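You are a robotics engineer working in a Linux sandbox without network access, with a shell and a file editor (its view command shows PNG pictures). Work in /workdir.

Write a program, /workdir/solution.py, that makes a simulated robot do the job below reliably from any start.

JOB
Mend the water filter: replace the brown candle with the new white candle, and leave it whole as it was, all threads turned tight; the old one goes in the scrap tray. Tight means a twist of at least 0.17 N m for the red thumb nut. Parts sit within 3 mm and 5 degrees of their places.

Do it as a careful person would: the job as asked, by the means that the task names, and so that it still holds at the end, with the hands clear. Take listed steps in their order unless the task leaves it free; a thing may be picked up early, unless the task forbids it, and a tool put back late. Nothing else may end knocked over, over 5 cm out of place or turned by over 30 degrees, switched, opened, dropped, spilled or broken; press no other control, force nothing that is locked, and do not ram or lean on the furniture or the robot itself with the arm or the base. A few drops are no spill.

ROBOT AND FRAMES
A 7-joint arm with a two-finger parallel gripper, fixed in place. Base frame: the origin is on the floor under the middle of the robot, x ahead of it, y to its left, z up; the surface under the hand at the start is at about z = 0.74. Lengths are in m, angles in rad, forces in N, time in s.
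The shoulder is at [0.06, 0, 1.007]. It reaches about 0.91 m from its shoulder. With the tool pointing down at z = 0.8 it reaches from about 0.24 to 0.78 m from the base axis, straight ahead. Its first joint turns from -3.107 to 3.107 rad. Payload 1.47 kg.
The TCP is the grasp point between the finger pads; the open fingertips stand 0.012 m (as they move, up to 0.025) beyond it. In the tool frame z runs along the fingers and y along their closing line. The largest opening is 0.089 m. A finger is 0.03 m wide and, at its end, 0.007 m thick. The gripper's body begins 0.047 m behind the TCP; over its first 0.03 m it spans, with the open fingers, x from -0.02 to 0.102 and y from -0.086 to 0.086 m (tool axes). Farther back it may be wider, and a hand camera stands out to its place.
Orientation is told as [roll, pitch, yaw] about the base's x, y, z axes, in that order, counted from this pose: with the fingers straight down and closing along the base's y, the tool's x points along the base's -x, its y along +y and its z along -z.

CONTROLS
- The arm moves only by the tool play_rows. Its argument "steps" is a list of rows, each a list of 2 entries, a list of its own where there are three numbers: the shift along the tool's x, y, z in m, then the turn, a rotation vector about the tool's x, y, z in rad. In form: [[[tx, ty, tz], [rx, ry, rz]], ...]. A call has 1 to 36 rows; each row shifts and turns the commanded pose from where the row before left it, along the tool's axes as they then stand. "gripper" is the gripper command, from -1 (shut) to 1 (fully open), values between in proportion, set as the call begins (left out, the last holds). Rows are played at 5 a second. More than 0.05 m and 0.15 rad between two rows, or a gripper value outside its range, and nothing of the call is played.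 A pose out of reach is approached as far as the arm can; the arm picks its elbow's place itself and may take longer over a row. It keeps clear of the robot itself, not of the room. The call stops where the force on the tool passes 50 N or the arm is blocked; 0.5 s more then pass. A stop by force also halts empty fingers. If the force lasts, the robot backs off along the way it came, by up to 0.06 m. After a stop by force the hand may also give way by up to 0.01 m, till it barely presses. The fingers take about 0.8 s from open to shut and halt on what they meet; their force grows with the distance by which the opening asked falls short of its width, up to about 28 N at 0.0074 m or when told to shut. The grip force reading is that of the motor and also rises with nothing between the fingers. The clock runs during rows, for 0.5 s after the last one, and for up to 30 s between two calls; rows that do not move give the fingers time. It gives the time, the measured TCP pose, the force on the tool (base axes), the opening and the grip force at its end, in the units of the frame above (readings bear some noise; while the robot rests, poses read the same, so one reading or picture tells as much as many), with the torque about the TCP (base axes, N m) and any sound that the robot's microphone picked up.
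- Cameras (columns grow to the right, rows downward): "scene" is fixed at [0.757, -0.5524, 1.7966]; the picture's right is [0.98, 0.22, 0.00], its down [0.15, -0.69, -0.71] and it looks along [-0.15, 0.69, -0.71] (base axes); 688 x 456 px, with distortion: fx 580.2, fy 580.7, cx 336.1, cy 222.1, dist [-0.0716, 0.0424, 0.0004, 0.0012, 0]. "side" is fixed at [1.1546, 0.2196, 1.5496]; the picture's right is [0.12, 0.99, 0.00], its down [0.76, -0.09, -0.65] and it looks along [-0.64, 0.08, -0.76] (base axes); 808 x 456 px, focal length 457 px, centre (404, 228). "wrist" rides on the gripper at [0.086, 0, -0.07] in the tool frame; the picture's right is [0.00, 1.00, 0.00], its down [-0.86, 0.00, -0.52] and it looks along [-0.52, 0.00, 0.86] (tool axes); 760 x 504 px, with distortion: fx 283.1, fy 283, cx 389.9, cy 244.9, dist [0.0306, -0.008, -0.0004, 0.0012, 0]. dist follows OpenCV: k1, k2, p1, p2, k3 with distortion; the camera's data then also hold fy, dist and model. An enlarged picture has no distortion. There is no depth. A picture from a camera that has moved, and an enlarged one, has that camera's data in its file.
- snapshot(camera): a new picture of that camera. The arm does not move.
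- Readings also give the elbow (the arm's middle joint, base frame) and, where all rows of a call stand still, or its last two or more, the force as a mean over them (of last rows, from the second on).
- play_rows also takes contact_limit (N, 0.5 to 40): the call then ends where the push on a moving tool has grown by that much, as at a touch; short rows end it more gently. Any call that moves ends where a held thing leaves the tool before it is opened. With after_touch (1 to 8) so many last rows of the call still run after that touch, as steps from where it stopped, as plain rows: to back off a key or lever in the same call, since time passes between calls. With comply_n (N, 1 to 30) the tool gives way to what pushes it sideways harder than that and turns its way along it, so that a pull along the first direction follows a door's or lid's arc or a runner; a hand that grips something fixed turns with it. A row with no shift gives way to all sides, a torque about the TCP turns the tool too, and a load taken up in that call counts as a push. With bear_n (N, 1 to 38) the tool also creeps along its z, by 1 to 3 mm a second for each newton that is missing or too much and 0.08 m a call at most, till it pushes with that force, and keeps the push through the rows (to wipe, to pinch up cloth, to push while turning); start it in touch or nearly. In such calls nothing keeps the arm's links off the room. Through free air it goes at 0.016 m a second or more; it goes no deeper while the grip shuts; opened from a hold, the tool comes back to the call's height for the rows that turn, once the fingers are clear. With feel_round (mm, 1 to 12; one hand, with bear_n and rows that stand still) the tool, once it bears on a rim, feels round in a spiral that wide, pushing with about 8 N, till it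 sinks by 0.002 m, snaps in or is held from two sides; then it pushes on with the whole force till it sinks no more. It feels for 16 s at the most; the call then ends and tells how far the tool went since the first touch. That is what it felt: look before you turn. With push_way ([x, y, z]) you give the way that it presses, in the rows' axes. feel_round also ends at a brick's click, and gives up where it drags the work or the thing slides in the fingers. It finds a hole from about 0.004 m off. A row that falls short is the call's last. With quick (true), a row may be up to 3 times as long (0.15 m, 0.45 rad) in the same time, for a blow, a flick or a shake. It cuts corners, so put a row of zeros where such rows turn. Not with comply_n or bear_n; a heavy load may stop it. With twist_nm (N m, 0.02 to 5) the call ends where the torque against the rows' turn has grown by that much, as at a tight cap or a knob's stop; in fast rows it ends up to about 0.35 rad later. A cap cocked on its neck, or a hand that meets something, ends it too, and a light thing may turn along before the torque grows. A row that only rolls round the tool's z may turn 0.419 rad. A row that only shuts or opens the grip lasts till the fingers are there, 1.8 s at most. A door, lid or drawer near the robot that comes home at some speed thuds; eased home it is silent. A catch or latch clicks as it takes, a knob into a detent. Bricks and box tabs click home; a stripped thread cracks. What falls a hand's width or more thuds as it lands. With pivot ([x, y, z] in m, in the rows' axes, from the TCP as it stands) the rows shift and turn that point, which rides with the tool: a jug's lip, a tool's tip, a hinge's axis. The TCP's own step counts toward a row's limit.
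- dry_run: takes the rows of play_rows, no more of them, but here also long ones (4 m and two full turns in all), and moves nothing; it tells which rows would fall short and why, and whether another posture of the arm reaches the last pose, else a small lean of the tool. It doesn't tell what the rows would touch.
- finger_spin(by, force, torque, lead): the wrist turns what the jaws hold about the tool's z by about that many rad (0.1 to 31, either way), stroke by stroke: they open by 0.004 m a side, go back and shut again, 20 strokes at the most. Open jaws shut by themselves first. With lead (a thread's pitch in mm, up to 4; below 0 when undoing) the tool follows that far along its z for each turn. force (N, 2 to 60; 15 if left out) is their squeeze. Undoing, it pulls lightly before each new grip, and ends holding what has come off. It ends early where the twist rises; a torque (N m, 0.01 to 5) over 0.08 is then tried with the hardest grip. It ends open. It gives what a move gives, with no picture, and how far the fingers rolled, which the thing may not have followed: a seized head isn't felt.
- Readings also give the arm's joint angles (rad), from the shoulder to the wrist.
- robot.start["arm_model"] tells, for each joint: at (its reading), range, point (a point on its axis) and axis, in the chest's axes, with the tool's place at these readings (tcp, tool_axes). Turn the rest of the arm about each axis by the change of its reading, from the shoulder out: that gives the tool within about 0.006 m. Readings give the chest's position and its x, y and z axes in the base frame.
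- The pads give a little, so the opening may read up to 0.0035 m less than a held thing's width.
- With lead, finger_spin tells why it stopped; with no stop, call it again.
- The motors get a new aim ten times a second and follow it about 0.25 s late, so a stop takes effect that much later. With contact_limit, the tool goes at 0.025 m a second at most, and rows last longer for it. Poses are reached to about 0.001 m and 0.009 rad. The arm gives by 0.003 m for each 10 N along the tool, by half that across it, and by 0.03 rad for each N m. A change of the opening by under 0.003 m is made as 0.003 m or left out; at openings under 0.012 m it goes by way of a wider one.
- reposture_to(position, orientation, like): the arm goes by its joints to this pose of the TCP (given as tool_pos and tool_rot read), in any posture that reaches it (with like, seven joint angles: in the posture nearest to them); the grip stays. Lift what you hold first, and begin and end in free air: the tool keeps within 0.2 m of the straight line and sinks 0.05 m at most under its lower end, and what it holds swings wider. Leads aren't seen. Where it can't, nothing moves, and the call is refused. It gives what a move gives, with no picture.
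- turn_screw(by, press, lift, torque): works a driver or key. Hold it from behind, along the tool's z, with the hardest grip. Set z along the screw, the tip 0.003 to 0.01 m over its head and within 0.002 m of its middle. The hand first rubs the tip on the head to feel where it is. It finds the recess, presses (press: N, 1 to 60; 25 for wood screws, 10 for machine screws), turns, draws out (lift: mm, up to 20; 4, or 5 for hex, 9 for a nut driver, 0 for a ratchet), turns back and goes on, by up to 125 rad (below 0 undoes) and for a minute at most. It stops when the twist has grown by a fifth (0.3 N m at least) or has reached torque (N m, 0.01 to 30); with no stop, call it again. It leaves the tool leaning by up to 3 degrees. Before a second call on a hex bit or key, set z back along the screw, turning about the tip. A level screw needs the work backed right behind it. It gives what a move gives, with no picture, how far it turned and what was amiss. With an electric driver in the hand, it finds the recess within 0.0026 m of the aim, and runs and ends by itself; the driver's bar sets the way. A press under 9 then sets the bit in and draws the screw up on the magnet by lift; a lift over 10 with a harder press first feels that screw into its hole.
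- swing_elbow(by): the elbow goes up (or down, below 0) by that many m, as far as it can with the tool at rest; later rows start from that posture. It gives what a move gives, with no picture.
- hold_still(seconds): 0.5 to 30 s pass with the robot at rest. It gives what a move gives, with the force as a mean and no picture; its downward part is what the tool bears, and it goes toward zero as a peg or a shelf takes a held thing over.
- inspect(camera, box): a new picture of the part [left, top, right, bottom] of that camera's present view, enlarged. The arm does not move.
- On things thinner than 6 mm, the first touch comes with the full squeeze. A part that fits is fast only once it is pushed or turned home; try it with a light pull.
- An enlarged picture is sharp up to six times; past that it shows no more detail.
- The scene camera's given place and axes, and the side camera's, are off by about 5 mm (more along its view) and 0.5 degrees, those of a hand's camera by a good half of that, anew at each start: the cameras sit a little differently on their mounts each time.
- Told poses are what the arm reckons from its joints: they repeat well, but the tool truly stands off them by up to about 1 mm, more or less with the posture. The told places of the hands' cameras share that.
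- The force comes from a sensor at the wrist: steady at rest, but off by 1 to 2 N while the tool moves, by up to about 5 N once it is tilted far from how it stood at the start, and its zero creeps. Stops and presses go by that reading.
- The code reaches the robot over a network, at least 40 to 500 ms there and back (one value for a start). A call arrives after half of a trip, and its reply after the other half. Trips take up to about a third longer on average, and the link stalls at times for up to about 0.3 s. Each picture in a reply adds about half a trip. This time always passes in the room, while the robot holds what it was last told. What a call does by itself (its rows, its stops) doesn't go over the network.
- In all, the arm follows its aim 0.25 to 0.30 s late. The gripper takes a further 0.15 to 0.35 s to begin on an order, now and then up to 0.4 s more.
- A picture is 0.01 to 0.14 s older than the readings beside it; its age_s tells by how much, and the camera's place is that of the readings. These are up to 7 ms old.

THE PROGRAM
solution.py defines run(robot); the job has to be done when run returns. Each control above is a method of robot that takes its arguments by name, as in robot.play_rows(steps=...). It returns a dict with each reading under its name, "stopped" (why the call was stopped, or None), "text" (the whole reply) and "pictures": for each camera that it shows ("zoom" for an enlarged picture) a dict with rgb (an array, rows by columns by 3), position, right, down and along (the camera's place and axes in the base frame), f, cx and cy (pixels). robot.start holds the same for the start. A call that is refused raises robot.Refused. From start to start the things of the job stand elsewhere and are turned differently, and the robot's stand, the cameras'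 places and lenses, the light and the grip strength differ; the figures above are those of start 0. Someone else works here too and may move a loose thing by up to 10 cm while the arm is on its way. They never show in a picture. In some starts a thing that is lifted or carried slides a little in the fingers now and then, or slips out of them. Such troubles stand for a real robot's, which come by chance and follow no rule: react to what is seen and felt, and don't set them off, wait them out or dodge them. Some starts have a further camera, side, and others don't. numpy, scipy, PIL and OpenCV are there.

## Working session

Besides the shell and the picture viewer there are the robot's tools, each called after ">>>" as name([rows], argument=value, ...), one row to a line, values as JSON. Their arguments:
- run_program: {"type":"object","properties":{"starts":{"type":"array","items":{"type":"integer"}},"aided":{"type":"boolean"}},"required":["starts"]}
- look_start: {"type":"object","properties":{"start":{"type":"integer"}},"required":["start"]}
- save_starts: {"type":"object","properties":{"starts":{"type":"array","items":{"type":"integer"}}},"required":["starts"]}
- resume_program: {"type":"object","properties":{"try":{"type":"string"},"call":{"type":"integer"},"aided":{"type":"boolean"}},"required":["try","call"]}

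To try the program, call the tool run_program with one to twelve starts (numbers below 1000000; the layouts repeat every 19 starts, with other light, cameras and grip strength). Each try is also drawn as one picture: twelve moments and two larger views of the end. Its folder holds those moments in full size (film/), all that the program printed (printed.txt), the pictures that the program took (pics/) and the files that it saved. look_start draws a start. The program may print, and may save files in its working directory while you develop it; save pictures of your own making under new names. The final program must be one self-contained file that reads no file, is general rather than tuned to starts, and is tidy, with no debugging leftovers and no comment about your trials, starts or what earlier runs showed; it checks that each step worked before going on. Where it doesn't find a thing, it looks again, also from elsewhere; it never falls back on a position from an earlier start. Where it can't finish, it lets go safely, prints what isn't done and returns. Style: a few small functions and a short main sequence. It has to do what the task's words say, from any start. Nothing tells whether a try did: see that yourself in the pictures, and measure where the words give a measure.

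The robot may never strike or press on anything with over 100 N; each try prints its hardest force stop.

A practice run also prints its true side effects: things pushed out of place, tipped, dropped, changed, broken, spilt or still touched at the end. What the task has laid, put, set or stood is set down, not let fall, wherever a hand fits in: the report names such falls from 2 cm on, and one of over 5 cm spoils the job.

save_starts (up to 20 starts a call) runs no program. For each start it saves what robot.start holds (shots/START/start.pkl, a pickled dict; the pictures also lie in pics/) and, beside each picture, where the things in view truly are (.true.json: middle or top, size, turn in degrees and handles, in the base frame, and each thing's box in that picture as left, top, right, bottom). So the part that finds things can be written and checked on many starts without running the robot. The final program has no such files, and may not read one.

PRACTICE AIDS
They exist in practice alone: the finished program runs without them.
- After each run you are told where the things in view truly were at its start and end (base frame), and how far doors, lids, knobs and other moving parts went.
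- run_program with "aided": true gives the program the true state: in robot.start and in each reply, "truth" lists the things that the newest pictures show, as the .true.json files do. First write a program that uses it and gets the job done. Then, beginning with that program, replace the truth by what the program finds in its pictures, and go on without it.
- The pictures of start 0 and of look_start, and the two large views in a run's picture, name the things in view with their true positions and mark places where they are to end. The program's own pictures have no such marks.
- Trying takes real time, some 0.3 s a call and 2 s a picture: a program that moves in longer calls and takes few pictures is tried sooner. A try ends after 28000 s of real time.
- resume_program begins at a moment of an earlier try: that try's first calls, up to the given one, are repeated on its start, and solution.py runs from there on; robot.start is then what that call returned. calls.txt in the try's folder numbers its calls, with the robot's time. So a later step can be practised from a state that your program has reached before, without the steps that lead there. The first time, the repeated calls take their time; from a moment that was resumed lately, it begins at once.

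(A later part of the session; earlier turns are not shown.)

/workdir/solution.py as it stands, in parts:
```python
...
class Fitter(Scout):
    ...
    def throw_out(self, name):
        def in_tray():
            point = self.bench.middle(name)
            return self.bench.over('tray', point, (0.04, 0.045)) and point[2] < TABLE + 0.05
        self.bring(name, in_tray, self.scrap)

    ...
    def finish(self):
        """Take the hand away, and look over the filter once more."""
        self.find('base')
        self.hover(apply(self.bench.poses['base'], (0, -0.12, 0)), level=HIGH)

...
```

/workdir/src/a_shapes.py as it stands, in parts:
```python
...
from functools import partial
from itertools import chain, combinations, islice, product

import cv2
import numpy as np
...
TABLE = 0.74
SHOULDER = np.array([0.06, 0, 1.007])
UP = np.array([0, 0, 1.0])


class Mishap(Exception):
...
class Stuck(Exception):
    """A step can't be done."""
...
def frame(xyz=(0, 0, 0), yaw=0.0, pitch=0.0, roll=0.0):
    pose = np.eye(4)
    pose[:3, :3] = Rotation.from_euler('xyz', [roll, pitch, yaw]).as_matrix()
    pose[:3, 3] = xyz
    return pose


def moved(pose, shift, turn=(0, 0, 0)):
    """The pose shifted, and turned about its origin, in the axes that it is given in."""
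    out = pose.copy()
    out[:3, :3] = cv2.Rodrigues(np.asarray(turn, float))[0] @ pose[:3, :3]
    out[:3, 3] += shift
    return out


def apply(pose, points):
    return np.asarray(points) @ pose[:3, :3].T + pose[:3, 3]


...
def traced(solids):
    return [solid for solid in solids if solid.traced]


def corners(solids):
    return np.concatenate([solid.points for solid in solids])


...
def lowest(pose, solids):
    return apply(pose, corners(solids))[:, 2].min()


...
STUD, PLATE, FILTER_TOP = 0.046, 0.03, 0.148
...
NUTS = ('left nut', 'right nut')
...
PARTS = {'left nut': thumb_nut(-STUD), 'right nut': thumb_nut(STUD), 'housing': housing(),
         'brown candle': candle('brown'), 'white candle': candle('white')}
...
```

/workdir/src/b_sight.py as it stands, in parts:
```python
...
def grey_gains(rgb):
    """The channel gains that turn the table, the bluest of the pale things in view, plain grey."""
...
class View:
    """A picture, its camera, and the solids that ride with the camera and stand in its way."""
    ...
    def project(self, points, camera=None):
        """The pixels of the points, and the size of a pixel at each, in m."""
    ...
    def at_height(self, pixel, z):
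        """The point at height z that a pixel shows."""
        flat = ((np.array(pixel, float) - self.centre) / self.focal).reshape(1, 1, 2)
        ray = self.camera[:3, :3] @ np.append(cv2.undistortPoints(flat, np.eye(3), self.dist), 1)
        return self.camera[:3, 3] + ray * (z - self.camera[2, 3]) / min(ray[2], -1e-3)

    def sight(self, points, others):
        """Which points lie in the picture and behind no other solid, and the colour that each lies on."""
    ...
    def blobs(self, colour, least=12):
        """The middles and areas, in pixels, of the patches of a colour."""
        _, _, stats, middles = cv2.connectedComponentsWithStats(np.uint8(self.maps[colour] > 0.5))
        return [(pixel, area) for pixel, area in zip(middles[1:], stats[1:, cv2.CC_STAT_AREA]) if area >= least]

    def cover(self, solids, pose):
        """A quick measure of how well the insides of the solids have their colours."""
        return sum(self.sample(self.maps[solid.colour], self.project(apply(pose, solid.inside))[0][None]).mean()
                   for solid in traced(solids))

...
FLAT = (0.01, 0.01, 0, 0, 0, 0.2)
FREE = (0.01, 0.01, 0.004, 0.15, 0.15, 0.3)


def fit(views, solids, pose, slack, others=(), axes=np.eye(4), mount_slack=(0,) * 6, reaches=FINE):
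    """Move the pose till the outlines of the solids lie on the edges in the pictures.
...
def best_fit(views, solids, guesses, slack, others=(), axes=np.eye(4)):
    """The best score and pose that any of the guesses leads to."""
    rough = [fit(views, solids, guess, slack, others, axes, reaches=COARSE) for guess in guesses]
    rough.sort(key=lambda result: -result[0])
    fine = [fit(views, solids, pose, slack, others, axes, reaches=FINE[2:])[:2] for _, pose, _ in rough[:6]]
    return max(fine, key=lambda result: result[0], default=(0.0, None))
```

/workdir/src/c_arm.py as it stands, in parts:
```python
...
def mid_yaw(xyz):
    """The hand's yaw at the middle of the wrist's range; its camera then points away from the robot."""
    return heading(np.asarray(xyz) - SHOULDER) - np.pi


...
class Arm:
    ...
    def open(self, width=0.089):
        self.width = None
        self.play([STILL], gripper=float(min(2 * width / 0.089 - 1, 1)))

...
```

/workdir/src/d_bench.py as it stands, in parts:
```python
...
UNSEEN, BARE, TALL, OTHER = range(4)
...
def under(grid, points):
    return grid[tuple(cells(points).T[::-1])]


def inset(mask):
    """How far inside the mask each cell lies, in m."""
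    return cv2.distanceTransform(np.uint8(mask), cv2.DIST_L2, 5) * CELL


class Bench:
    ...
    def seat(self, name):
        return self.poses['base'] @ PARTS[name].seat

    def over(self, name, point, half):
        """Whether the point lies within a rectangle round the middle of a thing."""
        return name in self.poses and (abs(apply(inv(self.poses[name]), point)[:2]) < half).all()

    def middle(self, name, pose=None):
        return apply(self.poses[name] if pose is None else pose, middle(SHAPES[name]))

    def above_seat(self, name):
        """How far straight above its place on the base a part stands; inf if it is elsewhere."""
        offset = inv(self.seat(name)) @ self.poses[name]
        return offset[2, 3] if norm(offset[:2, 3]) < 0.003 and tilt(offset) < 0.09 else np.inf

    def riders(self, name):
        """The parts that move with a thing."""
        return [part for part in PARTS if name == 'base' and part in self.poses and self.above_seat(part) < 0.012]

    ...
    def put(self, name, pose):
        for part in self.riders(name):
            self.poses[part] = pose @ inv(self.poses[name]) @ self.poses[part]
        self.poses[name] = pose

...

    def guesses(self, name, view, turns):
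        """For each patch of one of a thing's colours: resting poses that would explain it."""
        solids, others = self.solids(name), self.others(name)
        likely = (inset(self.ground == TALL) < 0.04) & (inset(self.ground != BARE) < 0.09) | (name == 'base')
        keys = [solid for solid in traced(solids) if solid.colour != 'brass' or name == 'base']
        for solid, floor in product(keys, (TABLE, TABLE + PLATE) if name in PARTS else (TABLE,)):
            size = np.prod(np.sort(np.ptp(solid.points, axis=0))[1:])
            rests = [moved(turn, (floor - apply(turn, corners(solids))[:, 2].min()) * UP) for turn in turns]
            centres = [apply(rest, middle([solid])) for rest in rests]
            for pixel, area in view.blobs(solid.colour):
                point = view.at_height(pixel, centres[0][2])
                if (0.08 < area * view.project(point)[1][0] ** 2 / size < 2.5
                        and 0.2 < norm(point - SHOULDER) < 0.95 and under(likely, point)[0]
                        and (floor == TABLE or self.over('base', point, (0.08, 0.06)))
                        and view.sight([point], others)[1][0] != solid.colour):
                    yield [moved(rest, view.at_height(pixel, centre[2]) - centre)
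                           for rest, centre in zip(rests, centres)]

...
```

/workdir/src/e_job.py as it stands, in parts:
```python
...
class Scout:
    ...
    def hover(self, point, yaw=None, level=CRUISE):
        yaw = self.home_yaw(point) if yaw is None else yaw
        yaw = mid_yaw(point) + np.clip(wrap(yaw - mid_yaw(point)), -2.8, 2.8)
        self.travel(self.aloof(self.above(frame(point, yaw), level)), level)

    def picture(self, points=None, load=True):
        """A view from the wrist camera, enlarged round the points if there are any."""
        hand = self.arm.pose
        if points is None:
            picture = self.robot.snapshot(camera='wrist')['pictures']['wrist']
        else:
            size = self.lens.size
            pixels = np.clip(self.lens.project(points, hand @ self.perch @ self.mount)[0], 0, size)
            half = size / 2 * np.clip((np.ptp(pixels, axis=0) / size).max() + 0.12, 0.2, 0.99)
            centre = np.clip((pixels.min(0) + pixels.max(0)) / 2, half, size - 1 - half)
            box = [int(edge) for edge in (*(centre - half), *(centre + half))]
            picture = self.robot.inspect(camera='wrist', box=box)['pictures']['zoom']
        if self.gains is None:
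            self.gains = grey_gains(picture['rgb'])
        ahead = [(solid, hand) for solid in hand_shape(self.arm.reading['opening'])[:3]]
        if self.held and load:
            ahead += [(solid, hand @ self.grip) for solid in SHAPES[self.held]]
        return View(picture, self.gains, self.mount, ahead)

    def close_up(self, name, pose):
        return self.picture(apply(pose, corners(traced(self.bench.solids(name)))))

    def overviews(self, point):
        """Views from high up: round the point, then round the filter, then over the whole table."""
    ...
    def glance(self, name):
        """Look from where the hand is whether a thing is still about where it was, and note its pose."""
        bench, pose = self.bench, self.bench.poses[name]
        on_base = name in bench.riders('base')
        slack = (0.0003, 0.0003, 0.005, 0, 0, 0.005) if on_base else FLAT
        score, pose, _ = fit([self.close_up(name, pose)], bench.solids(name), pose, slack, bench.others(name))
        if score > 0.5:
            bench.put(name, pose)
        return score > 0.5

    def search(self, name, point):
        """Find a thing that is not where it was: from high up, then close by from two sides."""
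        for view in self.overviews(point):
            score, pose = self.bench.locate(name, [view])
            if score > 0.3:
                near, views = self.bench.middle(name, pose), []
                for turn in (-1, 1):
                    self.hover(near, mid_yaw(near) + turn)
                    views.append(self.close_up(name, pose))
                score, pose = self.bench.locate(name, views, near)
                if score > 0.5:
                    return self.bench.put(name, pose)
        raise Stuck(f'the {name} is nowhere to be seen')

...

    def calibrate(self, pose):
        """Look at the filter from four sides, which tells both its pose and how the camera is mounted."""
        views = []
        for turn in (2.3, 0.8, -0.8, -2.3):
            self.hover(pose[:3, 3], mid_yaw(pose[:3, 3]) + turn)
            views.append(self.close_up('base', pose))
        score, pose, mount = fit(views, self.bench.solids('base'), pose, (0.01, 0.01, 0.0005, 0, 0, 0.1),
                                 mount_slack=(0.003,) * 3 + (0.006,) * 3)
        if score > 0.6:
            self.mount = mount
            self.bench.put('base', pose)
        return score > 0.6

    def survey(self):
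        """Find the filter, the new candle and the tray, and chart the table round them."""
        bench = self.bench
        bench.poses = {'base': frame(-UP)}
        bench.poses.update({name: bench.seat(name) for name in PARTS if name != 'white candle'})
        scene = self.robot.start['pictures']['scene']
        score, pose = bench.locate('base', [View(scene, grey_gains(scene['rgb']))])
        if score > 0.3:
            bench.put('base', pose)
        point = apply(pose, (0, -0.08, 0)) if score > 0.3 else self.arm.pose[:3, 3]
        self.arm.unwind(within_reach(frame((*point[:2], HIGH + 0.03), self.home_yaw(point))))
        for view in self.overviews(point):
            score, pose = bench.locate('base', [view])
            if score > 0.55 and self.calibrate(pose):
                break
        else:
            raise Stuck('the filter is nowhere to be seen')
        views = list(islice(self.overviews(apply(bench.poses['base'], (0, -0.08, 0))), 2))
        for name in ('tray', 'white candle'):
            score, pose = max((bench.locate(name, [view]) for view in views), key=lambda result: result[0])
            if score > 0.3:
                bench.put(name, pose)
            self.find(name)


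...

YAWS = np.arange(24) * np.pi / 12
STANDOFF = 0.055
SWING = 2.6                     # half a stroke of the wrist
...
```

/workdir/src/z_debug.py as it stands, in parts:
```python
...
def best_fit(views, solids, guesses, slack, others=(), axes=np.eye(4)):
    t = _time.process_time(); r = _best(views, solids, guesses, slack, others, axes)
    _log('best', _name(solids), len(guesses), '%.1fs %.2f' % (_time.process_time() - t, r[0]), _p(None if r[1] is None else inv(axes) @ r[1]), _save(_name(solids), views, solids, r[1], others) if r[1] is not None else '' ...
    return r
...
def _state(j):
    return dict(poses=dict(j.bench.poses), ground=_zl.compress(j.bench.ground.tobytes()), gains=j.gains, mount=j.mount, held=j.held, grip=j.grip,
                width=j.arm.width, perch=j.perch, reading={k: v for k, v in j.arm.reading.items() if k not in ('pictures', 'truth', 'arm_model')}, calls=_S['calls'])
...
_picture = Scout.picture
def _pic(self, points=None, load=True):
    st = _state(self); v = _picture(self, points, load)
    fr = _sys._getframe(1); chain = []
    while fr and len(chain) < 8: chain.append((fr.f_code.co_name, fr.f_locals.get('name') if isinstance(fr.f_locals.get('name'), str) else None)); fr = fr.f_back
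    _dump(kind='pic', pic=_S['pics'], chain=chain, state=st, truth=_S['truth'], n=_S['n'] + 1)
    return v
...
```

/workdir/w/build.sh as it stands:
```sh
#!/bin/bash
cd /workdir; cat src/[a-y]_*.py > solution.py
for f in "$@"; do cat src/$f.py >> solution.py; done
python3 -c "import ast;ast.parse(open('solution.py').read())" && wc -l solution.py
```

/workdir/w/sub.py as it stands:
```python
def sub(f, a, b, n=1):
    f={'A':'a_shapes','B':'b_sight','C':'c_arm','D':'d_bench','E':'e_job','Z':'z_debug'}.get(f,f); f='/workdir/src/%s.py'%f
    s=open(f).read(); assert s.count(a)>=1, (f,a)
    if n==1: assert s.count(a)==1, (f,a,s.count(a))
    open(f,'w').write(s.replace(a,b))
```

```bash
cd /workdir && grep -n -A40 "set_aside housing" runs/012_start17/log.txt | cut -c1-150; for s in 4 5 9 10 11 12 13 15 16; do grep -A22 "PRINT The" runs/012_start$s/log.txt | grep -v "twist\| \. 13\| \. 1 " | cut -c1-140 | head -24; done
```

```text
65: 333.5  set_aside housing 
66- 335.6   fit blue+brass+10 0.84 (0.5953 0.2140 0.7401 y-0.82 t0.00) d [-0.2  0.2  0. ] d019
67- 335.6      true base [-1.  -0.7  0.1] tilt 0 0
68- 335.6   fit blue+glass 0.82 (0.5952 0.2140 0.7702 y-0.82 t0.00) d [-0.  -0.1  0.1] d020
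69- 335.6      true housing [ 0.2 -0.   0.7] tilt 0 0
70- 335.6   pick housing 
71- 339.5    fit blue+glass 0.82 (0.5951 0.2140 0.7699 y-0.82 t0.00) d [-0.1  0.  -0.3] d021
72- 339.5       true housing [0.1 0.  0.4] tilt 0 0
73- 354.0    . 13 [0.5959, 0.214, 0.9625] j7 -1.812 F [-0.8, 0.5, -0.1] T -0.02 o 0.0304 2.5 stopped in row 9: the held thing left the tool; th
74- 354.0   PRINT The housing: it slipped in the fingers. Trying again.
75- 354.0   back_off 
76- 358.4   fit blue+brass+10 0.35 (0.5958 0.2080 0.7401 y-0.75 t0.00) d [ 0.6 -6.1  0. ] d022
77- 358.4   search base 
78- 363.9    best blue+brass+10 27 0.7s 0.43 (0.5913 0.2115 0.7400 y-0.81 t0.00) d023
79- 374.7    best blue+brass+10 79 3.4s 0.22 (0.5862 0.2073 0.7400 y-0.84 t0.00) d024
80- 384.4    best blue+brass+10 57 1.1s 0.45 (0.5914 0.2116 0.7400 y-0.84 t0.00) d025
81- 394.6    best blue+brass+10 79 3.2s 0.34 (0.5907 0.2123 0.7400 y-0.85 t0.00) d026
82- 402.4    best blue+brass+10 24 0.6s 0.60 (0.5940 0.2144 0.7400 y-0.83 t0.00) d027
83- 414.3    best blue+brass+10 79 3.2s 0.32 (0.5899 0.2101 0.7400 y-0.84 t0.00) d028
84- 423.8    best blue+brass+10 48 1.0s 0.24 (-0.8020 0.3879 0.7400 y-2.49 t0.00) d029
85- 431.0    best blue+brass+10 3 0.2s 0.19 (0.9786 0.2134 0.7400 y-0.77 t0.00) d030
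86- 437.3    best blue+brass+10 57 1.0s 0.31 (0.5973 0.2130 0.7400 y-0.25 t0.00) d031
87- 445.7    best blue+brass+10 80 3.2s 0.29 (0.5896 0.2097 0.7400 y-0.83 t0.00) d032
88- 453.4    best blue+brass+10 27 0.7s 0.39 (0.5961 0.2190 0.7400 y-0.82 t0.00) d033
89- 465.2    best blue+brass+10 81 3.3s 0.29 (0.5888 0.2092 0.7400 y-0.84 t0.00) d034
90- 474.9    best blue+brass+10 69 1.3s 0.39 (0.5988 0.2144 0.7400 y-0.86 t0.00) d035
91- 483.2    best blue+brass+10 80 3.2s 0.28 (0.5891 0.2094 0.7400 y-0.84 t0.00) d036
92- 491.3    best blue+brass+10 0 0.0s 0.00 None 
93- 498.6    best blue+brass+10 87 1.6s 0.34 (0.5961 0.2124 0.7400 y0.15 t0.00) d037
94- 508.2    best blue+brass+10 79 3.4s 0.28 (0.5896 0.2092 0.7400 y-0.83 t0.00) d038
95- 517.2    best blue+brass+10 24 0.6s 0.10 (0.6150 0.4734 0.7400 y-2.35 t0.00) d039
96- 523.9    best blue+brass+10 36 0.9s 0.33 (0.1504 0.8201 0.7400 y-1.86 t0.00) d040
97- 533.5    best blue+brass+10 87 3.3s 0.31 (0.1102 0.8680 0.7400 y-1.58 t0.00) d041
98- 533.5  PRINT Stopped: the base is nowhere to be seen. Not done: take off the housing, put the brown candle in the tray, put on the white candle, p
99- 533.5  give_up 
100- 533.5   back_off 
101- 538.5   back_off 
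 553.0   PRINT The right nut: the fingers did not close on it. Trying again.
 553.0   back_off 
 560.8   fit red+brass 0.00 (0.3405 0.2606 0.7397 y-2.50 t0.00) d [0. 0. 0.] d051
 560.8   search right nut 
 562.9    best red+brass 9 0.3s 0.93 (0.3672 0.3557 0.7400 y-0.03 t0.00) d052
 572.8    best red+brass 28 1.0s 0.83 (0.3685 0.3547 0.7390 y-0.13 t0.04) d053
 572.8       true right nut [-0.3 -1.1 -0.4] tilt 0 2
 572.8   pick right nut 
 586.2    fit red+brass 0.77 (0.3683 0.3547 0.7390 y-0.22 t0.04) d [-0.2  0.   0. ] d054
 586.2       true right nut [-0.4 -1.1 -0.4] tilt 0 2
 601.9   park (0.0024 0.0004 -0.0295 y-2.35 t0.25)
 607.8    best red+brass 9 0.3s 0.83 (0.0033 -0.0001 -0.0288 y-2.36 t0.25) d055
 607.8       true right nut [ 0.9 -0.6 -0.9] tilt 14 15
 622.8    release (0.0033 -0.0001 -0.0288 y-2.36 t0.25)
 630.4   fit red+brass 0.86 (0.4982 0.4191 0.7393 y-2.13 t0.00) d [-2. -1.  0.] d056
 630.4      true right nut [-0.8 -0.9 -0.1] tilt 0 0
 630.4   pick right nut 
 639.7    fit red+brass 0.92 (0.4986 0.4186 0.7393 y-2.18 t0.00) d [ 0.4 -0.5  0. ] d057
 639.7       true right nut [-0.4 -1.4 -0.1] tilt 0 0
 655.5   mount_part (0.0004 -0.0000 -0.0266 y-0.40 t0.00)
 658.1    fit blue+brass+13 0.91 (0.4686 0.2986 0.7400 y-0.73 t0.00) d [0.2 0.  0. ] d058
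 658.1       true base [-1.1 -0.8 -0. ] tilt 0 0
 658.1    best red+brass 9 0.3s 0.92 (0.0009 -0.0013 -0.0268 y-0.39 t0.01) d059
--
1890.8  PRINT The filter is mended.
2182.4  PRINT The filter is mended.
 341.3   PRINT The brown candle: it slipped in the fingers. Trying again.
 341.3   back_off 
 345.4   fit blue+brass+8 0.84 (0.5439 0.3856 0.7402 y-1.05 t0.00) d [ 0.2 -0.4  0. ] d027
 345.4      true base [ 0.5 -0.7  0.2] tilt 0 0
 345.4   fit blue+brown 0.71 (0.5438 0.3855 0.7706 y-1.05 t0.00) d [-0.1 -0.1  0.4] d028
 345.4      true brown candle [ 0.8 -0.5  0.6] tilt 0 0
 345.4   pick brown candle 
 349.1    fit blue+brown 0.71 (0.5438 0.3854 0.7707 y-1.05 t0.00) d [-0.  -0.1  0.1] d029
 349.1       true brown candle [ 0.8 -0.6  0.7] tilt 0 0
 361.6   scrap (0.0002 0.0003 -0.0753 y0.00 t0.01)
 364.0    fit black 0.73 (0.7231 0.2404 0.7400 y2.07 t0.00) d [-0.2  0.1  0. ] d030
 364.0       true tray [ 1.1 -0.6 -0.5] tilt 0 0
 364.0    best blue+brown 9 0.3s 0.71 (-0.0001 0.0009 -0.0765 y0.00 t0.02) d031
 364.0       true brown candle [ 1.9 -1.  -0.4] tilt 1 1
 375.2    . 7 3 [0.7219, 0.2406, 0.8204] j7 -1.688 F [0.2, 0.6, 0.2] T 0.01 o 0.0352 27.2 stopped in row 7: the force on the tool changed by
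 375.2    release (-0.0001 0.0009 -0.0765 y0.00 t0.02)
 379.9   fit blue+brown 0.89 (0.7236 0.2404 0.7438 y-1.09 t0.00) d [0.3 0.4 0. ] d032
 379.9      true brown candle [ 1.6 -0.6 -0.2] tilt 0 0
 379.9  CALL 227
 379.9  put_on white candle 
 383.1   fit blue+white 0.78 (0.4684 0.5382 0.7400 y-0.10 t0.00) d [ 0.1 -0.3  0. ] d033
 383.1      true white candle [1.4 0.2 0. ] tilt 0 0
 383.1   pick white candle 
--
1566.8  PRINT The filter is mended.
 501.7   PRINT The white candle: it slipped in the fingers. Trying again.
 501.7   back_off 
 505.4   fit blue+white 0.85 (0.4878 0.3095 0.7400 y-0.28 t0.00) d [-0.1  0.7  0. ] d033
 505.4      true white candle [-1.2  0.5  0. ] tilt 0 0
 505.4   pick white candle 
 511.8    fit blue+white 0.86 (0.4884 0.3091 0.7400 y-0.26 t0.00) d [ 0.6 -0.4  0. ] d034
 511.8       true white candle [-0.6  0.1  0. ] tilt 0 0
 529.1   mount_part (0.0006 0.0004 -0.0749 y-0.04 t0.01)
 531.4    fit blue+brass+6 0.87 (0.5655 0.1896 0.7401 y-0.23 t0.00) d [-0.6  0.4  0. ] d035
 531.4       true base [-1.5  0.4  0.1] tilt 0 0
 531.4    best blue+white 9 0.3s 0.76 (0.0007 0.0004 -0.0758 y-0.04 t0.01) d036
 531.4       true white candle [ 0.6  0.6 -0.6] tilt 1 0
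 545.4    . 16 5 [0.5648, 0.1893, 0.8448] j7 -2.37 F [0.7, -0.4, 0.8] T -0.01 o 0.0352 28.1 stopped in row 16: the force on the tool changed
 545.4    release (0.0007 0.0004 -0.0758 y-0.04 t0.01)
 552.9   fit blue+brass+8 0.84 (0.5662 0.1891 0.7401 y-0.23 t0.00) d [ 0.8 -0.5  0. ] d037
 552.9      true base [-0.7 -0.2  0.1] tilt 0 0
 552.9   fit blue+white 0.62 (0.5661 0.1893 0.7702 y-0.23 t0.00) d [-0.1  0.2  0.1] d038
 552.9      true white candle [-0.9  0.3  0.2] tilt 0 0
 552.9  CALL 264
 552.9  put_on housing 
 556.8   fit blue+glass 0.86 (0.3789 0.3009 0.7395 y-0.22 t0.00) d [-0.1  0.1  0. ] d039
 556.8      true housing [-1.1 -0.1 -0. ] tilt 0 0
 556.8   pick housing 
--
2987.5  PRINT The filter is mended.
1982.8  PRINT The filter is mended.
1577.5  PRINT The filter is mended.
```

```bash
cd /workdir && cat > /tmp/e4.py <<'E'
exec(open('/workdir/w/sub.py').read())
s=open('/workdir/src/d_bench.py').read()
a=s.index('    def guesses(')
s=s[:a]+'''    def guesses(self, name, view):
        """For each patch of one of a thing's colours: poses, standing or fallen, that would explain it."""
        solids, others = self.solids(name), self.others(name)
        turns = [frame(yaw=yaw) for yaw in (YAWS[:1] if name in PARTS and name != 'housing' else YAWS)]
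        if name in PARTS:
            turns += [frame(yaw=yaw, roll=np.pi / 2) for yaw in YAWS[::2]] + [frame(roll=np.pi)] * (name in NUTS)
        likely = (inset(self.ground == TALL) < 0.04) & (inset(self.ground != BARE) < 0.09) | (name == 'base')
        keys = [solid for solid in traced(solids) if solid.colour != 'brass' or name == 'base']
        for solid, floor in product(keys, (TABLE, TABLE + PLATE) if name in PARTS else (TABLE,)):
            size = np.prod(np.sort(np.ptp(solid.points, axis=0))[1:])
            rests = [moved(turn, (floor - lowest(turn, solids)) * UP) for turn in turns]
            centres = [apply(rest, middle([solid])) for rest in rests]
            for pixel, area in view.blobs(solid.colour):
                point = view.at_height(pixel, centres[0][2])
                if (0.08 < area * view.project(point)[1][0] ** 2 / size < 2.5
                        and 0.2 < norm(point - SHOULDER) < 0.95 and under(likely, point)[0]
                        and (floor == TABLE or self.over('base', point, (0.08, 0.06)))
                        and view.sight([point], others)[1][0] != solid.colour):
                    yield [moved(rest, view.at_height(pixel, centre[2]) - centre)
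                           for rest, centre in zip(rests, centres)]

    def locate(self, name, view):
        """Search a picture for a thing; gives the best score and pose."""
        solids = self.solids(name)
        guesses = [pose for group in self.guesses(name, view)
                   for pose in sorted(group, key=lambda pose: -view.cover(solids, pose))[:3]]
        return best_fit([view], solids, guesses, FLAT, self.others(name))

    def pinpoint(self, name, views, clue):
        """The same in views from two sides, near a likely pose; a part may also be stuck above that."""
        solids, others = self.solids(name), self.others(name)
        guesses = [pose for view in views for group in self.guesses(name, view) for pose in group
                   if norm(self.middle(name, pose) - self.middle(name, clue)) < 0.06]
        if name not in PARTS:
            return best_fit(views, solids, guesses, FLAT, others)
        raised = [moved(clue, rise * UP) for rise in (0, 0.012, 0.025)]
        return max(best_fit(views, solids, guesses + raised, FREE, others),
                   best_fit(views, solids, raised, PEGGED, others), key=SCORE)
'''
open('/workdir/src/d_bench.py','w').write(s)
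sub('B','''FREE = (0.01, 0.01, 0.004, 0.15, 0.15, 0.3)
''','''FREE = (0.01, 0.01, 0.004, 0.15, 0.15, 0.3)
PEGGED = (0.0003, 0.0003, 0.005, 0, 0, 0.005)
SCORE = itemgetter(0)
''')
sub('B','rough.sort(key=lambda result: -result[0])','rough.sort(key=SCORE, reverse=True)')
sub('B','key=lambda result: result[0], default','key=SCORE, default')
sub('A','''islice, product
''','''islice, product
from operator import itemgetter
''')
sub('A','''UP = np.array([0, 0, 1.0])
''','''UP = np.array([0, 0, 1.0])
YAWS = np.arange(24) * np.pi / 12
''')
sub('E','''YAWS = np.arange(24) * np.pi / 12
''','')
sub('E','''        on_base = name in bench.riders('base')
        slack = (0.0003, 0.0003, 0.005, 0, 0, 0.005) if on_base else FLAT
''','''        slack = PEGGED if name in PARTS and bench.above_seat(name) < 0.03 else FLAT
''')
s=open('/workdir/src/e_job.py').read()
a=s.index('    def search('); b=s.index('    def calibrate(')
s=s[:a]+'''    def clues(self, name, point):
        """Where a thing may be: on its seat if it went missing there, else as the overviews suggest."""
        if name in PARTS and norm((self.bench.seat(name)[:3, 3] - point)[:2]) < 0.01:
            yield self.bench.seat(name)
        for view in self.overviews(point):
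            score, pose = self.bench.locate(name, view)
            if score > 0.3:
                yield pose

    def search(self, name, point):
        """Find a thing that went missing near the point, looking at each clue from two sides."""
        for clue in self.clues(name, point):
            near, views = self.bench.middle(name, clue), []
            for turn in (-1, 1):
                self.hover(near, mid_yaw(near) + turn)
                views.append(self.close_up(name, clue, 0.22))
            score, pose = self.bench.pinpoint(name, views, clue)
            if score > 0.56:
                return self.bench.put(name, pose)
        raise Stuck(f'the {name} is nowhere to be seen')

    def find(self, name):
        """Make sure where a thing is."""
        if name in self.bench.riders('base'):
            with suppress(Stuck):
                self.find('base')
        elif name in self.bench.poses:
            self.hover(self.bench.middle(name))
        if name not in self.bench.poses:
            self.search(name, self.arm.pose[:3, 3])
        elif not self.glance(name):
            self.search(name, self.bench.middle(name))

'''+s[b:]
open('/workdir/src/e_job.py','w').write(s)
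sub('E','def picture(self, points=None, load=True):','def picture(self, points=None, load=True, margin=0.12):')
sub('E','.max() + 0.12, 0.2, 0.99)','.max() + margin, 0.2, 0.99)')
sub('E','''    def close_up(self, name, pose):
        return self.picture(apply(pose, corners(traced(self.bench.solids(name)))))''','''    def close_up(self, name, pose, margin=0.12):
        return self.picture(apply(pose, corners(traced(self.bench.solids(name)))), margin=margin)''')
sub('E',"bench.locate('base', [View(scene, grey_gains(scene['rgb']))])","bench.locate('base', View(scene, grey_gains(scene['rgb'])))")
sub('E',"bench.locate('base', [view])","bench.locate('base', view)")
sub('E',"max((bench.locate(name, [view]) for view in views), key=lambda result: result[0])","max((bench.locate(name, view) for view in views), key=SCORE)")
sub('Z','''def _pic(self, points=None, load=True):
    st = _state(self); v = _picture(self, points, load)''','''def _pic(self, *a, **k):
    st = _state(self); v = _picture(self, *a, **k)''')
E
python3 /tmp/e4.py; grep -n "def back_off" -A10 src/e_job.py; grep -n "def search" -A12 src/e_job.py
```

```text
382:    def back_off(self):
383-        """After a mishap: leave whatever the fingers are at. A part that got away has to be searched for."""
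384-        if self.held and not self.arm.still_holds():
385-            self.held = None
386-        if not self.held:
387-            self.arm.open(max(self.arm.reading['opening'] + 0.012, 0.04))
388-        self.arm.go(self.above(self.arm.pose), 0.012)
389-
390-    def until(self, name, done, action):
391-        """Look at a part and act on it, again and again, till it is seen to be done."""
392-        for _ in range(10):
103:    def search(self, name, point):
104-        """Find a thing that went missing near the point, looking at each clue from two sides."""
105-        for clue in self.clues(name, point):
106-            near, views = self.bench.middle(name, clue), []
107-            for turn in (-1, 1):
108-                self.hover(near, mid_yaw(near) + turn)
109-                views.append(self.close_up(name, clue, 0.22))
110-            score, pose = self.bench.pinpoint(name, views, clue)
111-            if score > 0.56:
112-                return self.bench.put(name, pose)
113-        raise Stuck(f'the {name} is nowhere to be seen')
114-
115-    def find(self, name):
```

```bash
cd /workdir && cat > /tmp/e5.py <<'E'
exec(open('/workdir/w/sub.py').read())
sub('E','''        """Take the hand away, and look over the filter once more."""
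        self.find('base')
''','''        """Look once more at the tray and the filter, and take the hand away."""
        self.throw_out('brown candle')
        self.find('base')
''')
E
python3 /tmp/e5.py; sed -i "s/locate('base', *\[\([a-z]*\)\])/locate('base', \1)/" w/t5.py; w/build.sh z_debug; python3 -m pyflakes solution.py 2>/dev/null | head
```

```text
1238 solution.py
```

>>> run_program(starts=[100,101,102,103,104,105,106,107])

```text
start 100: the program ran to its end; ended at 915 s after 538 calls; force stops 0; side effects: none; picture: runs/015_start100/film.png
truly, at the start (base frame, m): filter base middle [0.529, 0.314, 0.814], turned -37.0 degrees; white candle middle [0.382, 0.466, 0.78], turned -55.0 degrees; filter housing middle [0.534, 0.32, 0.821], turned -37.0 degrees; red thumb nut middle [0.497, 0.347, 0.88], turned -37.0 degrees; red thumb nut middle [0.571, 0.292, 0.88], turned -37.0 degrees; brown candle middle [0.534, 0.32, 0.81], turned -37.0 degrees; scrap tray top [0.657, 0.215, 0.744], turned -45.0 degrees; water filter leaflet middle [0.455, 0.659, 0.883], turned -44.0 degrees
truly, at the end (base frame, m): filter base middle [0.528, 0.312, 0.814], turned -37.0 degrees; white candle middle [0.532, 0.318, 0.81], turned -55.0 degrees; filter housing middle [0.533, 0.318, 0.821], turned -38.0 degrees; red thumb nut middle [0.496, 0.346, 0.88], turned -62.0 degrees; red thumb nut middle [0.569, 0.291, 0.88], turned 126.0 degrees; brown candle middle [0.657, 0.216, 0.784], turned -7.0 degrees; scrap tray top [0.657, 0.215, 0.744], turned -45.0 degrees; milk powder sachet middle [0.473, 0.221, 0.748], turned -36.0 degrees; scrap tray middle [0.657, 0.215, 0.751], turned -45.0 degrees
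truly, parts that move: locking tab turns from 0 (shut) to 90 (open) degrees: -0 at the start, -0 to -0 on the way, -0 at the end; locking tongue turns from 0 (shut) to 60 (open) degrees: -6 at the start, -6 to -6 on the way, -6 at the end; cardboard box lid turns from 0 (shut) to 180 (open) degrees: 179.5 at the start, 179.5 to 179.5 on the way, 179.5 at the end; tuck flap turns from 0 (shut) to 90 (open) degrees: 3 at the start, 3 to 3 on the way, 3 at the end; lamp shade turns from -50 (shut) to 40 (open) degrees: 0 at the start, 0 to 0 on the way, 0 at the end
915 The filter is mended.

start 101: the program ran to its end; ended at 988 s after 564 calls; force stops 0; side effects: none; picture: runs/015_start101/film.png
truly, at the start (base frame, m): filter base middle [0.463, -0.245, 0.814], turned -84.0 degrees; white candle middle [0.488, -0.047, 0.78], turned -84.0 degrees; filter housing middle [0.47, -0.244, 0.821], turned -84.0 degrees; red thumb nut middle [0.466, -0.198, 0.88], turned -84.0 degrees; red thumb nut middle [0.475, -0.29, 0.88], turned -84.0 degrees; brown candle middle [0.47, -0.244, 0.81], turned -84.0 degrees; scrap tray top [0.486, -0.418, 0.744], turned -79.0 degrees; milk powder sachet middle [0.358, -0.265, 0.748], turned -85.0 degrees; scrap tray middle [0.486, -0.418, 0.751], turned -79.0 degrees
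truly, at the end (base frame, m): filter base middle [0.462, -0.245, 0.814], turned -85.0 degrees; white candle middle [0.47, -0.243, 0.81], turned -96.0 degrees; filter housing middle [0.469, -0.244, 0.821], turned -85.0 degrees; red thumb nut middle [0.466, -0.198, 0.88], turned -2.0 degrees; red thumb nut middle [0.474, -0.29, 0.88], turned -103.0 degrees; brown candle middle [0.485, -0.419, 0.784], turned -82.0 degrees; scrap tray top [0.486, -0.418, 0.744], turned -79.0 degrees; milk powder sachet middle [0.358, -0.265, 0.748], turned -85.0 degrees; scrap tray middle [0.486, -0.418, 0.751], turned -79.0 degrees
truly, parts that move: locking tab turns from 0 (shut) to 90 (open) degrees: -0 at the start, -0 to -0 on the way, -0 at the end; locking tongue turns from 0 (shut) to 60 (open) degrees: -6 at the start, -6 to -6 on the way, -6 at the end; cardboard box lid turns from 0 (shut) to 180 (open) degrees: 179.5 at the start, 179.5 to 179.5 on the way, 179.5 at the end; tuck flap turns from 0 (shut) to 90 (open) degrees: 3 at the start, 3 to 3 on the way, 3 at the end; lamp shade turns from -50 (shut) to 40 (open) degrees: 0 at the start, 0 to 0 on the way, 0 at the end
409 The brown candle: it slipped in the fingers. Trying again.
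987 The filter is mended.

start 102: the program ran to its end; ended at 1070 s after 544 calls; force stops 0; side effects: none; picture: runs/015_start102/film.png
truly, at the start (base frame, m): filter base middle [0.434, 0.272, 0.814], turned -59.0 degrees; white candle middle [0.365, 0.391, 0.78], turned -44.0 degrees; filter housing middle [0.44, 0.276, 0.821], turned -59.0 degrees; red thumb nut middle [0.417, 0.315, 0.88], turned -59.0 degrees; red thumb nut middle [0.464, 0.236, 0.88], turned -59.0 degrees; brown candle middle [0.44, 0.276, 0.81], turned -59.0 degrees; scrap tray top [0.573, 0.157, 0.744], turned -50.0 degrees; scrap tray middle [0.573, 0.157, 0.751], turned -50.0 degrees; milk powder sachet middle [0.348, 0.209, 0.748], turned -59.0 degrees
truly, at the end (base frame, m): filter base middle [0.433, 0.271, 0.814], turned -60.0 degrees; white candle middle [0.44, 0.275, 0.81], turned -45.0 degrees; filter housing middle [0.44, 0.276, 0.821], turned -60.0 degrees; red thumb nut middle [0.417, 0.315, 0.88], turned 53.0 degrees; red thumb nut middle [0.463, 0.236, 0.88], turned 71.0 degrees; brown candle middle [0.573, 0.157, 0.784], turned -59.0 degrees; scrap tray top [0.573, 0.157, 0.744], turned -50.0 degrees; milk powder sachet middle [0.347, 0.208, 0.748], turned -58.0 degrees; scrap tray middle [0.573, 0.157, 0.751], turned -50.0 degrees
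truly, parts that move: locking tab turns from 0 (shut) to 90 (open) degrees: -0 at the start, -0 to -0 on the way, -0 at the end; locking tongue turns from 0 (shut) to 60 (open) degrees: -6 at the start, -6 to -6 on the way, -6 at the end; cardboard box lid turns from 0 (shut) to 180 (open) degrees: 179.5 at the start, 179.5 to 179.5 on the way, 179.5 at the end; tuck flap turns from 0 (shut) to 90 (open) degrees: 3 at the start, 3 to 3 on the way, 3 at the end; lamp shade turns from -50 (shut) to 40 (open) degrees: 0 at the start, 0 to 0 on the way, 0 at the end
1070 The filter is mended.

start 103: the program ran to its end; ended at 948 s after 556 calls; force stops 0; side effects: none; picture: runs/015_start103/film.png
truly, at the start (base frame, m): filter base middle [0.562, 0.274, 0.814], turned -39.0 degrees; white candle middle [0.464, 0.39, 0.78], turned -21.0 degrees; filter housing middle [0.567, 0.28, 0.821], turned -39.0 degrees; red thumb nut middle [0.531, 0.309, 0.88], turned -39.0 degrees; red thumb nut middle [0.602, 0.251, 0.88], turned -39.0 degrees; brown candle middle [0.567, 0.28, 0.81], turned -39.0 degrees; scrap tray top [0.692, 0.13, 0.744], turned -42.0 degrees; milk powder sachet middle [0.503, 0.186, 0.748], turned -39.0 degrees
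truly, at the end (base frame, m): filter base middle [0.561, 0.272, 0.814], turned -41.0 degrees; white candle middle [0.566, 0.278, 0.81], turned -68.0 degrees; filter housing middle [0.566, 0.278, 0.821], turned -41.0 degrees; red thumb nut middle [0.531, 0.308, 0.88], turned 105.0 degrees; red thumb nut middle [0.601, 0.248, 0.88], turned 125.0 degrees; brown candle middle [0.692, 0.131, 0.784], turned -39.0 degrees; scrap tray top [0.692, 0.13, 0.744], turned -42.0 degrees; milk powder sachet middle [0.501, 0.185, 0.748], turned -39.0 degrees; scrap tray middle [0.692, 0.13, 0.751], turned -42.0 degrees
truly, parts that move: locking tab turns from 0 (shut) to 90 (open) degrees: -0 at the start, -0 to -0 on the way, -0 at the end; locking tongue turns from 0 (shut) to 60 (open) degrees: -6 at the start, -6 to -6 on the way, -6 at the end; cardboard box lid turns from 0 (shut) to 180 (open) degrees: 179.5 at the start, 179.5 to 179.5 on the way, 179.5 at the end; lamp shade turns from -50 (shut) to 40 (open) degrees: 0 at the start, 0 to 0 on the way, 0 at the end; tuck flap turns from 0 (shut) to 90 (open) degrees: 3 at the start, 3 to 3 on the way, 3 at the end
459 The housing: it is no longer where it was. Trying again.
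948 The filter is mended.

start 104: the program ran to its end; ended at 312 s after 157 calls; force stops 0; side effects: wf nut0 on the floor; picture: runs/015_start104/film.png
truly, at the start (base frame, m): filter base middle [0.538, 0.328, 0.814], turned -43.0 degrees; white candle middle [0.436, 0.442, 0.78], turned -49.0 degrees; filter housing middle [0.543, 0.333, 0.821], turned -43.0 degrees; red thumb nut middle [0.509, 0.365, 0.88], turned -43.0 degrees; red thumb nut middle [0.577, 0.302, 0.88], turned -43.0 degrees; brown candle middle [0.543, 0.333, 0.81], turned -43.0 degrees; scrap tray top [0.625, 0.178, 0.744], turned -56.0 degrees; milk powder sachet middle [0.473, 0.243, 0.748], turned -43.0 degrees; water filter leaflet middle [0.49, 0.641, 0.883], turned -39.0 degrees; scrap tray middle [0.625, 0.178, 0.751], turned -56.0 degrees
truly, at the end (base frame, m): filter base middle [0.538, 0.328, 0.814], turned -43.0 degrees; white candle middle [0.436, 0.442, 0.78], turned -49.0 degrees; filter housing middle [0.543, 0.333, 0.822], turned -43.0 degrees; red thumb nut middle [0.119, -0.174, 0.007], turned -50.0 degrees; red thumb nut middle [0.577, 0.302, 0.88], turned -43.0 degrees; brown candle middle [0.543, 0.333, 0.81], turned -43.0 degrees; scrap tray top [0.625, 0.178, 0.744], turned -56.0 degrees; water filter leaflet middle [0.491, 0.642, 0.883], turned -39.0 degrees; lamp shade middle [0.327, 0.842, 0.979], turned to 0.0 degrees (shut -50.0, open 40.0); milk powder sachet middle [0.473, 0.243, 0.748], turned -43.0 degrees; desk lamp middle [0.239, 0.88, 0.808], turned -45.0 degrees; lunch box lid middle [0.628, 0.831, 0.802], turned -54.0 degrees
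truly, parts that move: locking tab turns from 0 (shut) to 90 (open) degrees: -0 at the start, -0 to -0 on the way, -0 at the end; locking tongue turns from 0 (shut) to 60 (open) degrees: -6 at the start, -6 to -6 on the way, -6 at the end; lamp shade turns from -50 (shut) to 40 (open) degrees: 0 at the start, 0 to 0 on the way, 0 at the end; lamp button slides from 0 (shut) to 3 (open) mm: -0 at the start, -0 to -0 on the way, -0 at the end; lamp gooseneck turns from -70 (shut) to 70 (open) degrees: -0 at the start, -0 to -0 on the way, -0 at the end; lamp neck turns from -35 (shut) to 30 (open) degrees: 0.2 at the start, 0.2 to 0.2 on the way, 0.2 at the end
156 The left nut: it slipped in the fingers. Trying again.
309 Stopped: the left nut is nowhere to be seen. Not done: take off the left nut, take off the right nut, take off the housing, put the brown candle in the tray, put on the white candle, put on the housing, put on the left nut, put on the right nut, run down the left nut, run down the right nut, tighten the left nut, tighten the right nut, tighten the left nut, tighten the right nut, check the filter.

start 105: the program ran to its end; ended at 891 s after 555 calls; force stops 0; side effects: none; picture: runs/015_start105/film.png
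truly, at the start (base frame, m): filter base middle [0.536, 0.382, 0.814], turned -60.0 degrees; white candle middle [0.467, 0.538, 0.78], turned -9.0 degrees; filter housing middle [0.543, 0.386, 0.821], turned -60.0 degrees; red thumb nut middle [0.52, 0.426, 0.88], turned -60.0 degrees; red thumb nut middle [0.566, 0.346, 0.88], turned -60.0 degrees; brown candle middle [0.543, 0.386, 0.81], turned -60.0 degrees; scrap tray top [0.722, 0.241, 0.744], turned -62.0 degrees
truly, at the end (base frame, m): filter base middle [0.529, 0.383, 0.814], turned -61.0 degrees; white candle middle [0.536, 0.387, 0.81], turned -10.0 degrees; filter housing middle [0.535, 0.388, 0.821], turned -61.0 degrees; red thumb nut middle [0.514, 0.427, 0.88], turned 176.0 degrees; red thumb nut middle [0.558, 0.347, 0.88], turned -8.0 degrees; brown candle middle [0.722, 0.24, 0.784], turned -60.0 degrees; scrap tray top [0.722, 0.241, 0.744], turned -62.0 degrees; milk powder sachet middle [0.445, 0.317, 0.748], turned -56.0 degrees
truly, parts that move: locking tab turns from 0 (shut) to 90 (open) degrees: -0 at the start, -0 to -0 on the way, -0 at the end; locking tongue turns from 0 (shut) to 60 (open) degrees: -6 at the start, -6 to -6 on the way, -6 at the end; cardboard box lid turns from 0 (shut) to 180 (open) degrees: 179.5 at the start, 179.5 to 179.5 on the way, 179.5 at the end; tuck flap turns from 0 (shut) to 90 (open) degrees: 3 at the start, 3 to 3 on the way, 3 at the end; lamp shade turns from -50 (shut) to 40 (open) degrees: 0 at the start, 0 to 0 on the way, 0 at the end
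891 The filter is mended.

start 106: the program ran to its end; ended at 884 s after 562 calls; force stops 0; side effects: none; picture: runs/015_start106/film.png
truly, at the start (base frame, m): filter base middle [0.461, 0.27, 0.814], turned -37.0 degrees; white candle middle [0.383, 0.372, 0.78], turned -37.0 degrees; filter housing middle [0.466, 0.276, 0.821], turned -37.0 degrees; red thumb nut middle [0.429, 0.304, 0.88], turned -37.0 degrees; red thumb nut middle [0.502, 0.249, 0.88], turned -37.0 degrees; brown candle middle [0.466, 0.276, 0.81], turned -37.0 degrees; scrap tray top [0.648, 0.164, 0.744], turned -37.0 degrees; water filter leaflet middle [0.441, 0.596, 0.883], turned -44.0 degrees; milk powder sachet middle [0.405, 0.18, 0.748], turned -37.0 degrees
truly, at the end (base frame, m): filter base middle [0.46, 0.266, 0.814], turned -40.0 degrees; white candle middle [0.464, 0.272, 0.81], turned -38.0 degrees; filter housing middle [0.464, 0.272, 0.821], turned -41.0 degrees; red thumb nut middle [0.429, 0.301, 0.88], turned 29.0 degrees; red thumb nut middle [0.5, 0.242, 0.88], turned -153.0 degrees; brown candle middle [0.648, 0.164, 0.784], turned -36.0 degrees; scrap tray top [0.648, 0.164, 0.744], turned -37.0 degrees; milk powder sachet middle [0.402, 0.177, 0.748], turned -36.0 degrees; scrap tray middle [0.648, 0.164, 0.751], turned -37.0 degrees
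truly, parts that move: locking tab turns from 0 (shut) to 90 (open) degrees: -0 at the start, -0 to -0 on the way, -0 at the end; locking tongue turns from 0 (shut) to 60 (open) degrees: -6 at the start, -6 to -6 on the way, -6 at the end; cardboard box lid turns from 0 (shut) to 180 (open) degrees: 179.5 at the start, 179.5 to 179.5 on the way, 179.5 at the end; tuck flap turns from 0 (shut) to 90 (open) degrees: 3 at the start, 3 to 3 on the way, 3 at the end
526 The right nut: it is no longer where it was. Trying again.
884 The filter is mended.

start 107: the program ran to its end; ended at 983 s after 565 calls; force stops 0; side effects: none; picture: runs/015_start107/film.png
truly, at the start (base frame, m): filter base middle [0.565, 0.181, 0.814], turned -12.0 degrees; white candle middle [0.488, 0.309, 0.78], turned -21.0 degrees; filter housing middle [0.567, 0.189, 0.821], turned -12.0 degrees; red thumb nut middle [0.522, 0.199, 0.88], turned -12.0 degrees; red thumb nut middle [0.612, 0.179, 0.88], turned -12.0 degrees; brown candle middle [0.567, 0.189, 0.81], turned -12.0 degrees; scrap tray top [0.782, 0.084, 0.744], turned -33.0 degrees; milk powder sachet middle [0.553, 0.076, 0.748], turned -13.0 degrees
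truly, at the end (base frame, m): filter base middle [0.564, 0.179, 0.814], turned -14.0 degrees; white candle middle [0.567, 0.187, 0.81], turned -20.0 degrees; filter housing middle [0.565, 0.187, 0.821], turned -14.0 degrees; red thumb nut middle [0.522, 0.198, 0.88], turned -37.0 degrees; red thumb nut middle [0.611, 0.176, 0.88], turned -7.0 degrees; brown candle middle [0.785, 0.084, 0.784], turned -163.0 degrees; scrap tray top [0.782, 0.084, 0.744], turned -33.0 degrees; milk powder sachet middle [0.551, 0.074, 0.748], turned -11.0 degrees; scrap tray middle [0.782, 0.084, 0.751], turned -33.0 degrees
truly, parts that move: locking tab turns from 0 (shut) to 90 (open) degrees: -0 at the start, -0 to -0 on the way, -0 at the end; locking tongue turns from 0 (shut) to 60 (open) degrees: -6 at the start, -6 to -6 on the way, -6 at the end; cardboard box lid turns from 0 (shut) to 180 (open) degrees: 179.5 at the start, 179.5 to 179.5 on the way, 179.5 at the end; tuck flap turns from 0 (shut) to 90 (open) degrees: 3 at the start, 3 to 3 on the way, 3 at the end; lamp shade turns from -50 (shut) to 40 (open) degrees: 0 at the start, 0 to 0 on the way, 0 at the end
982 The filter is mended.
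```

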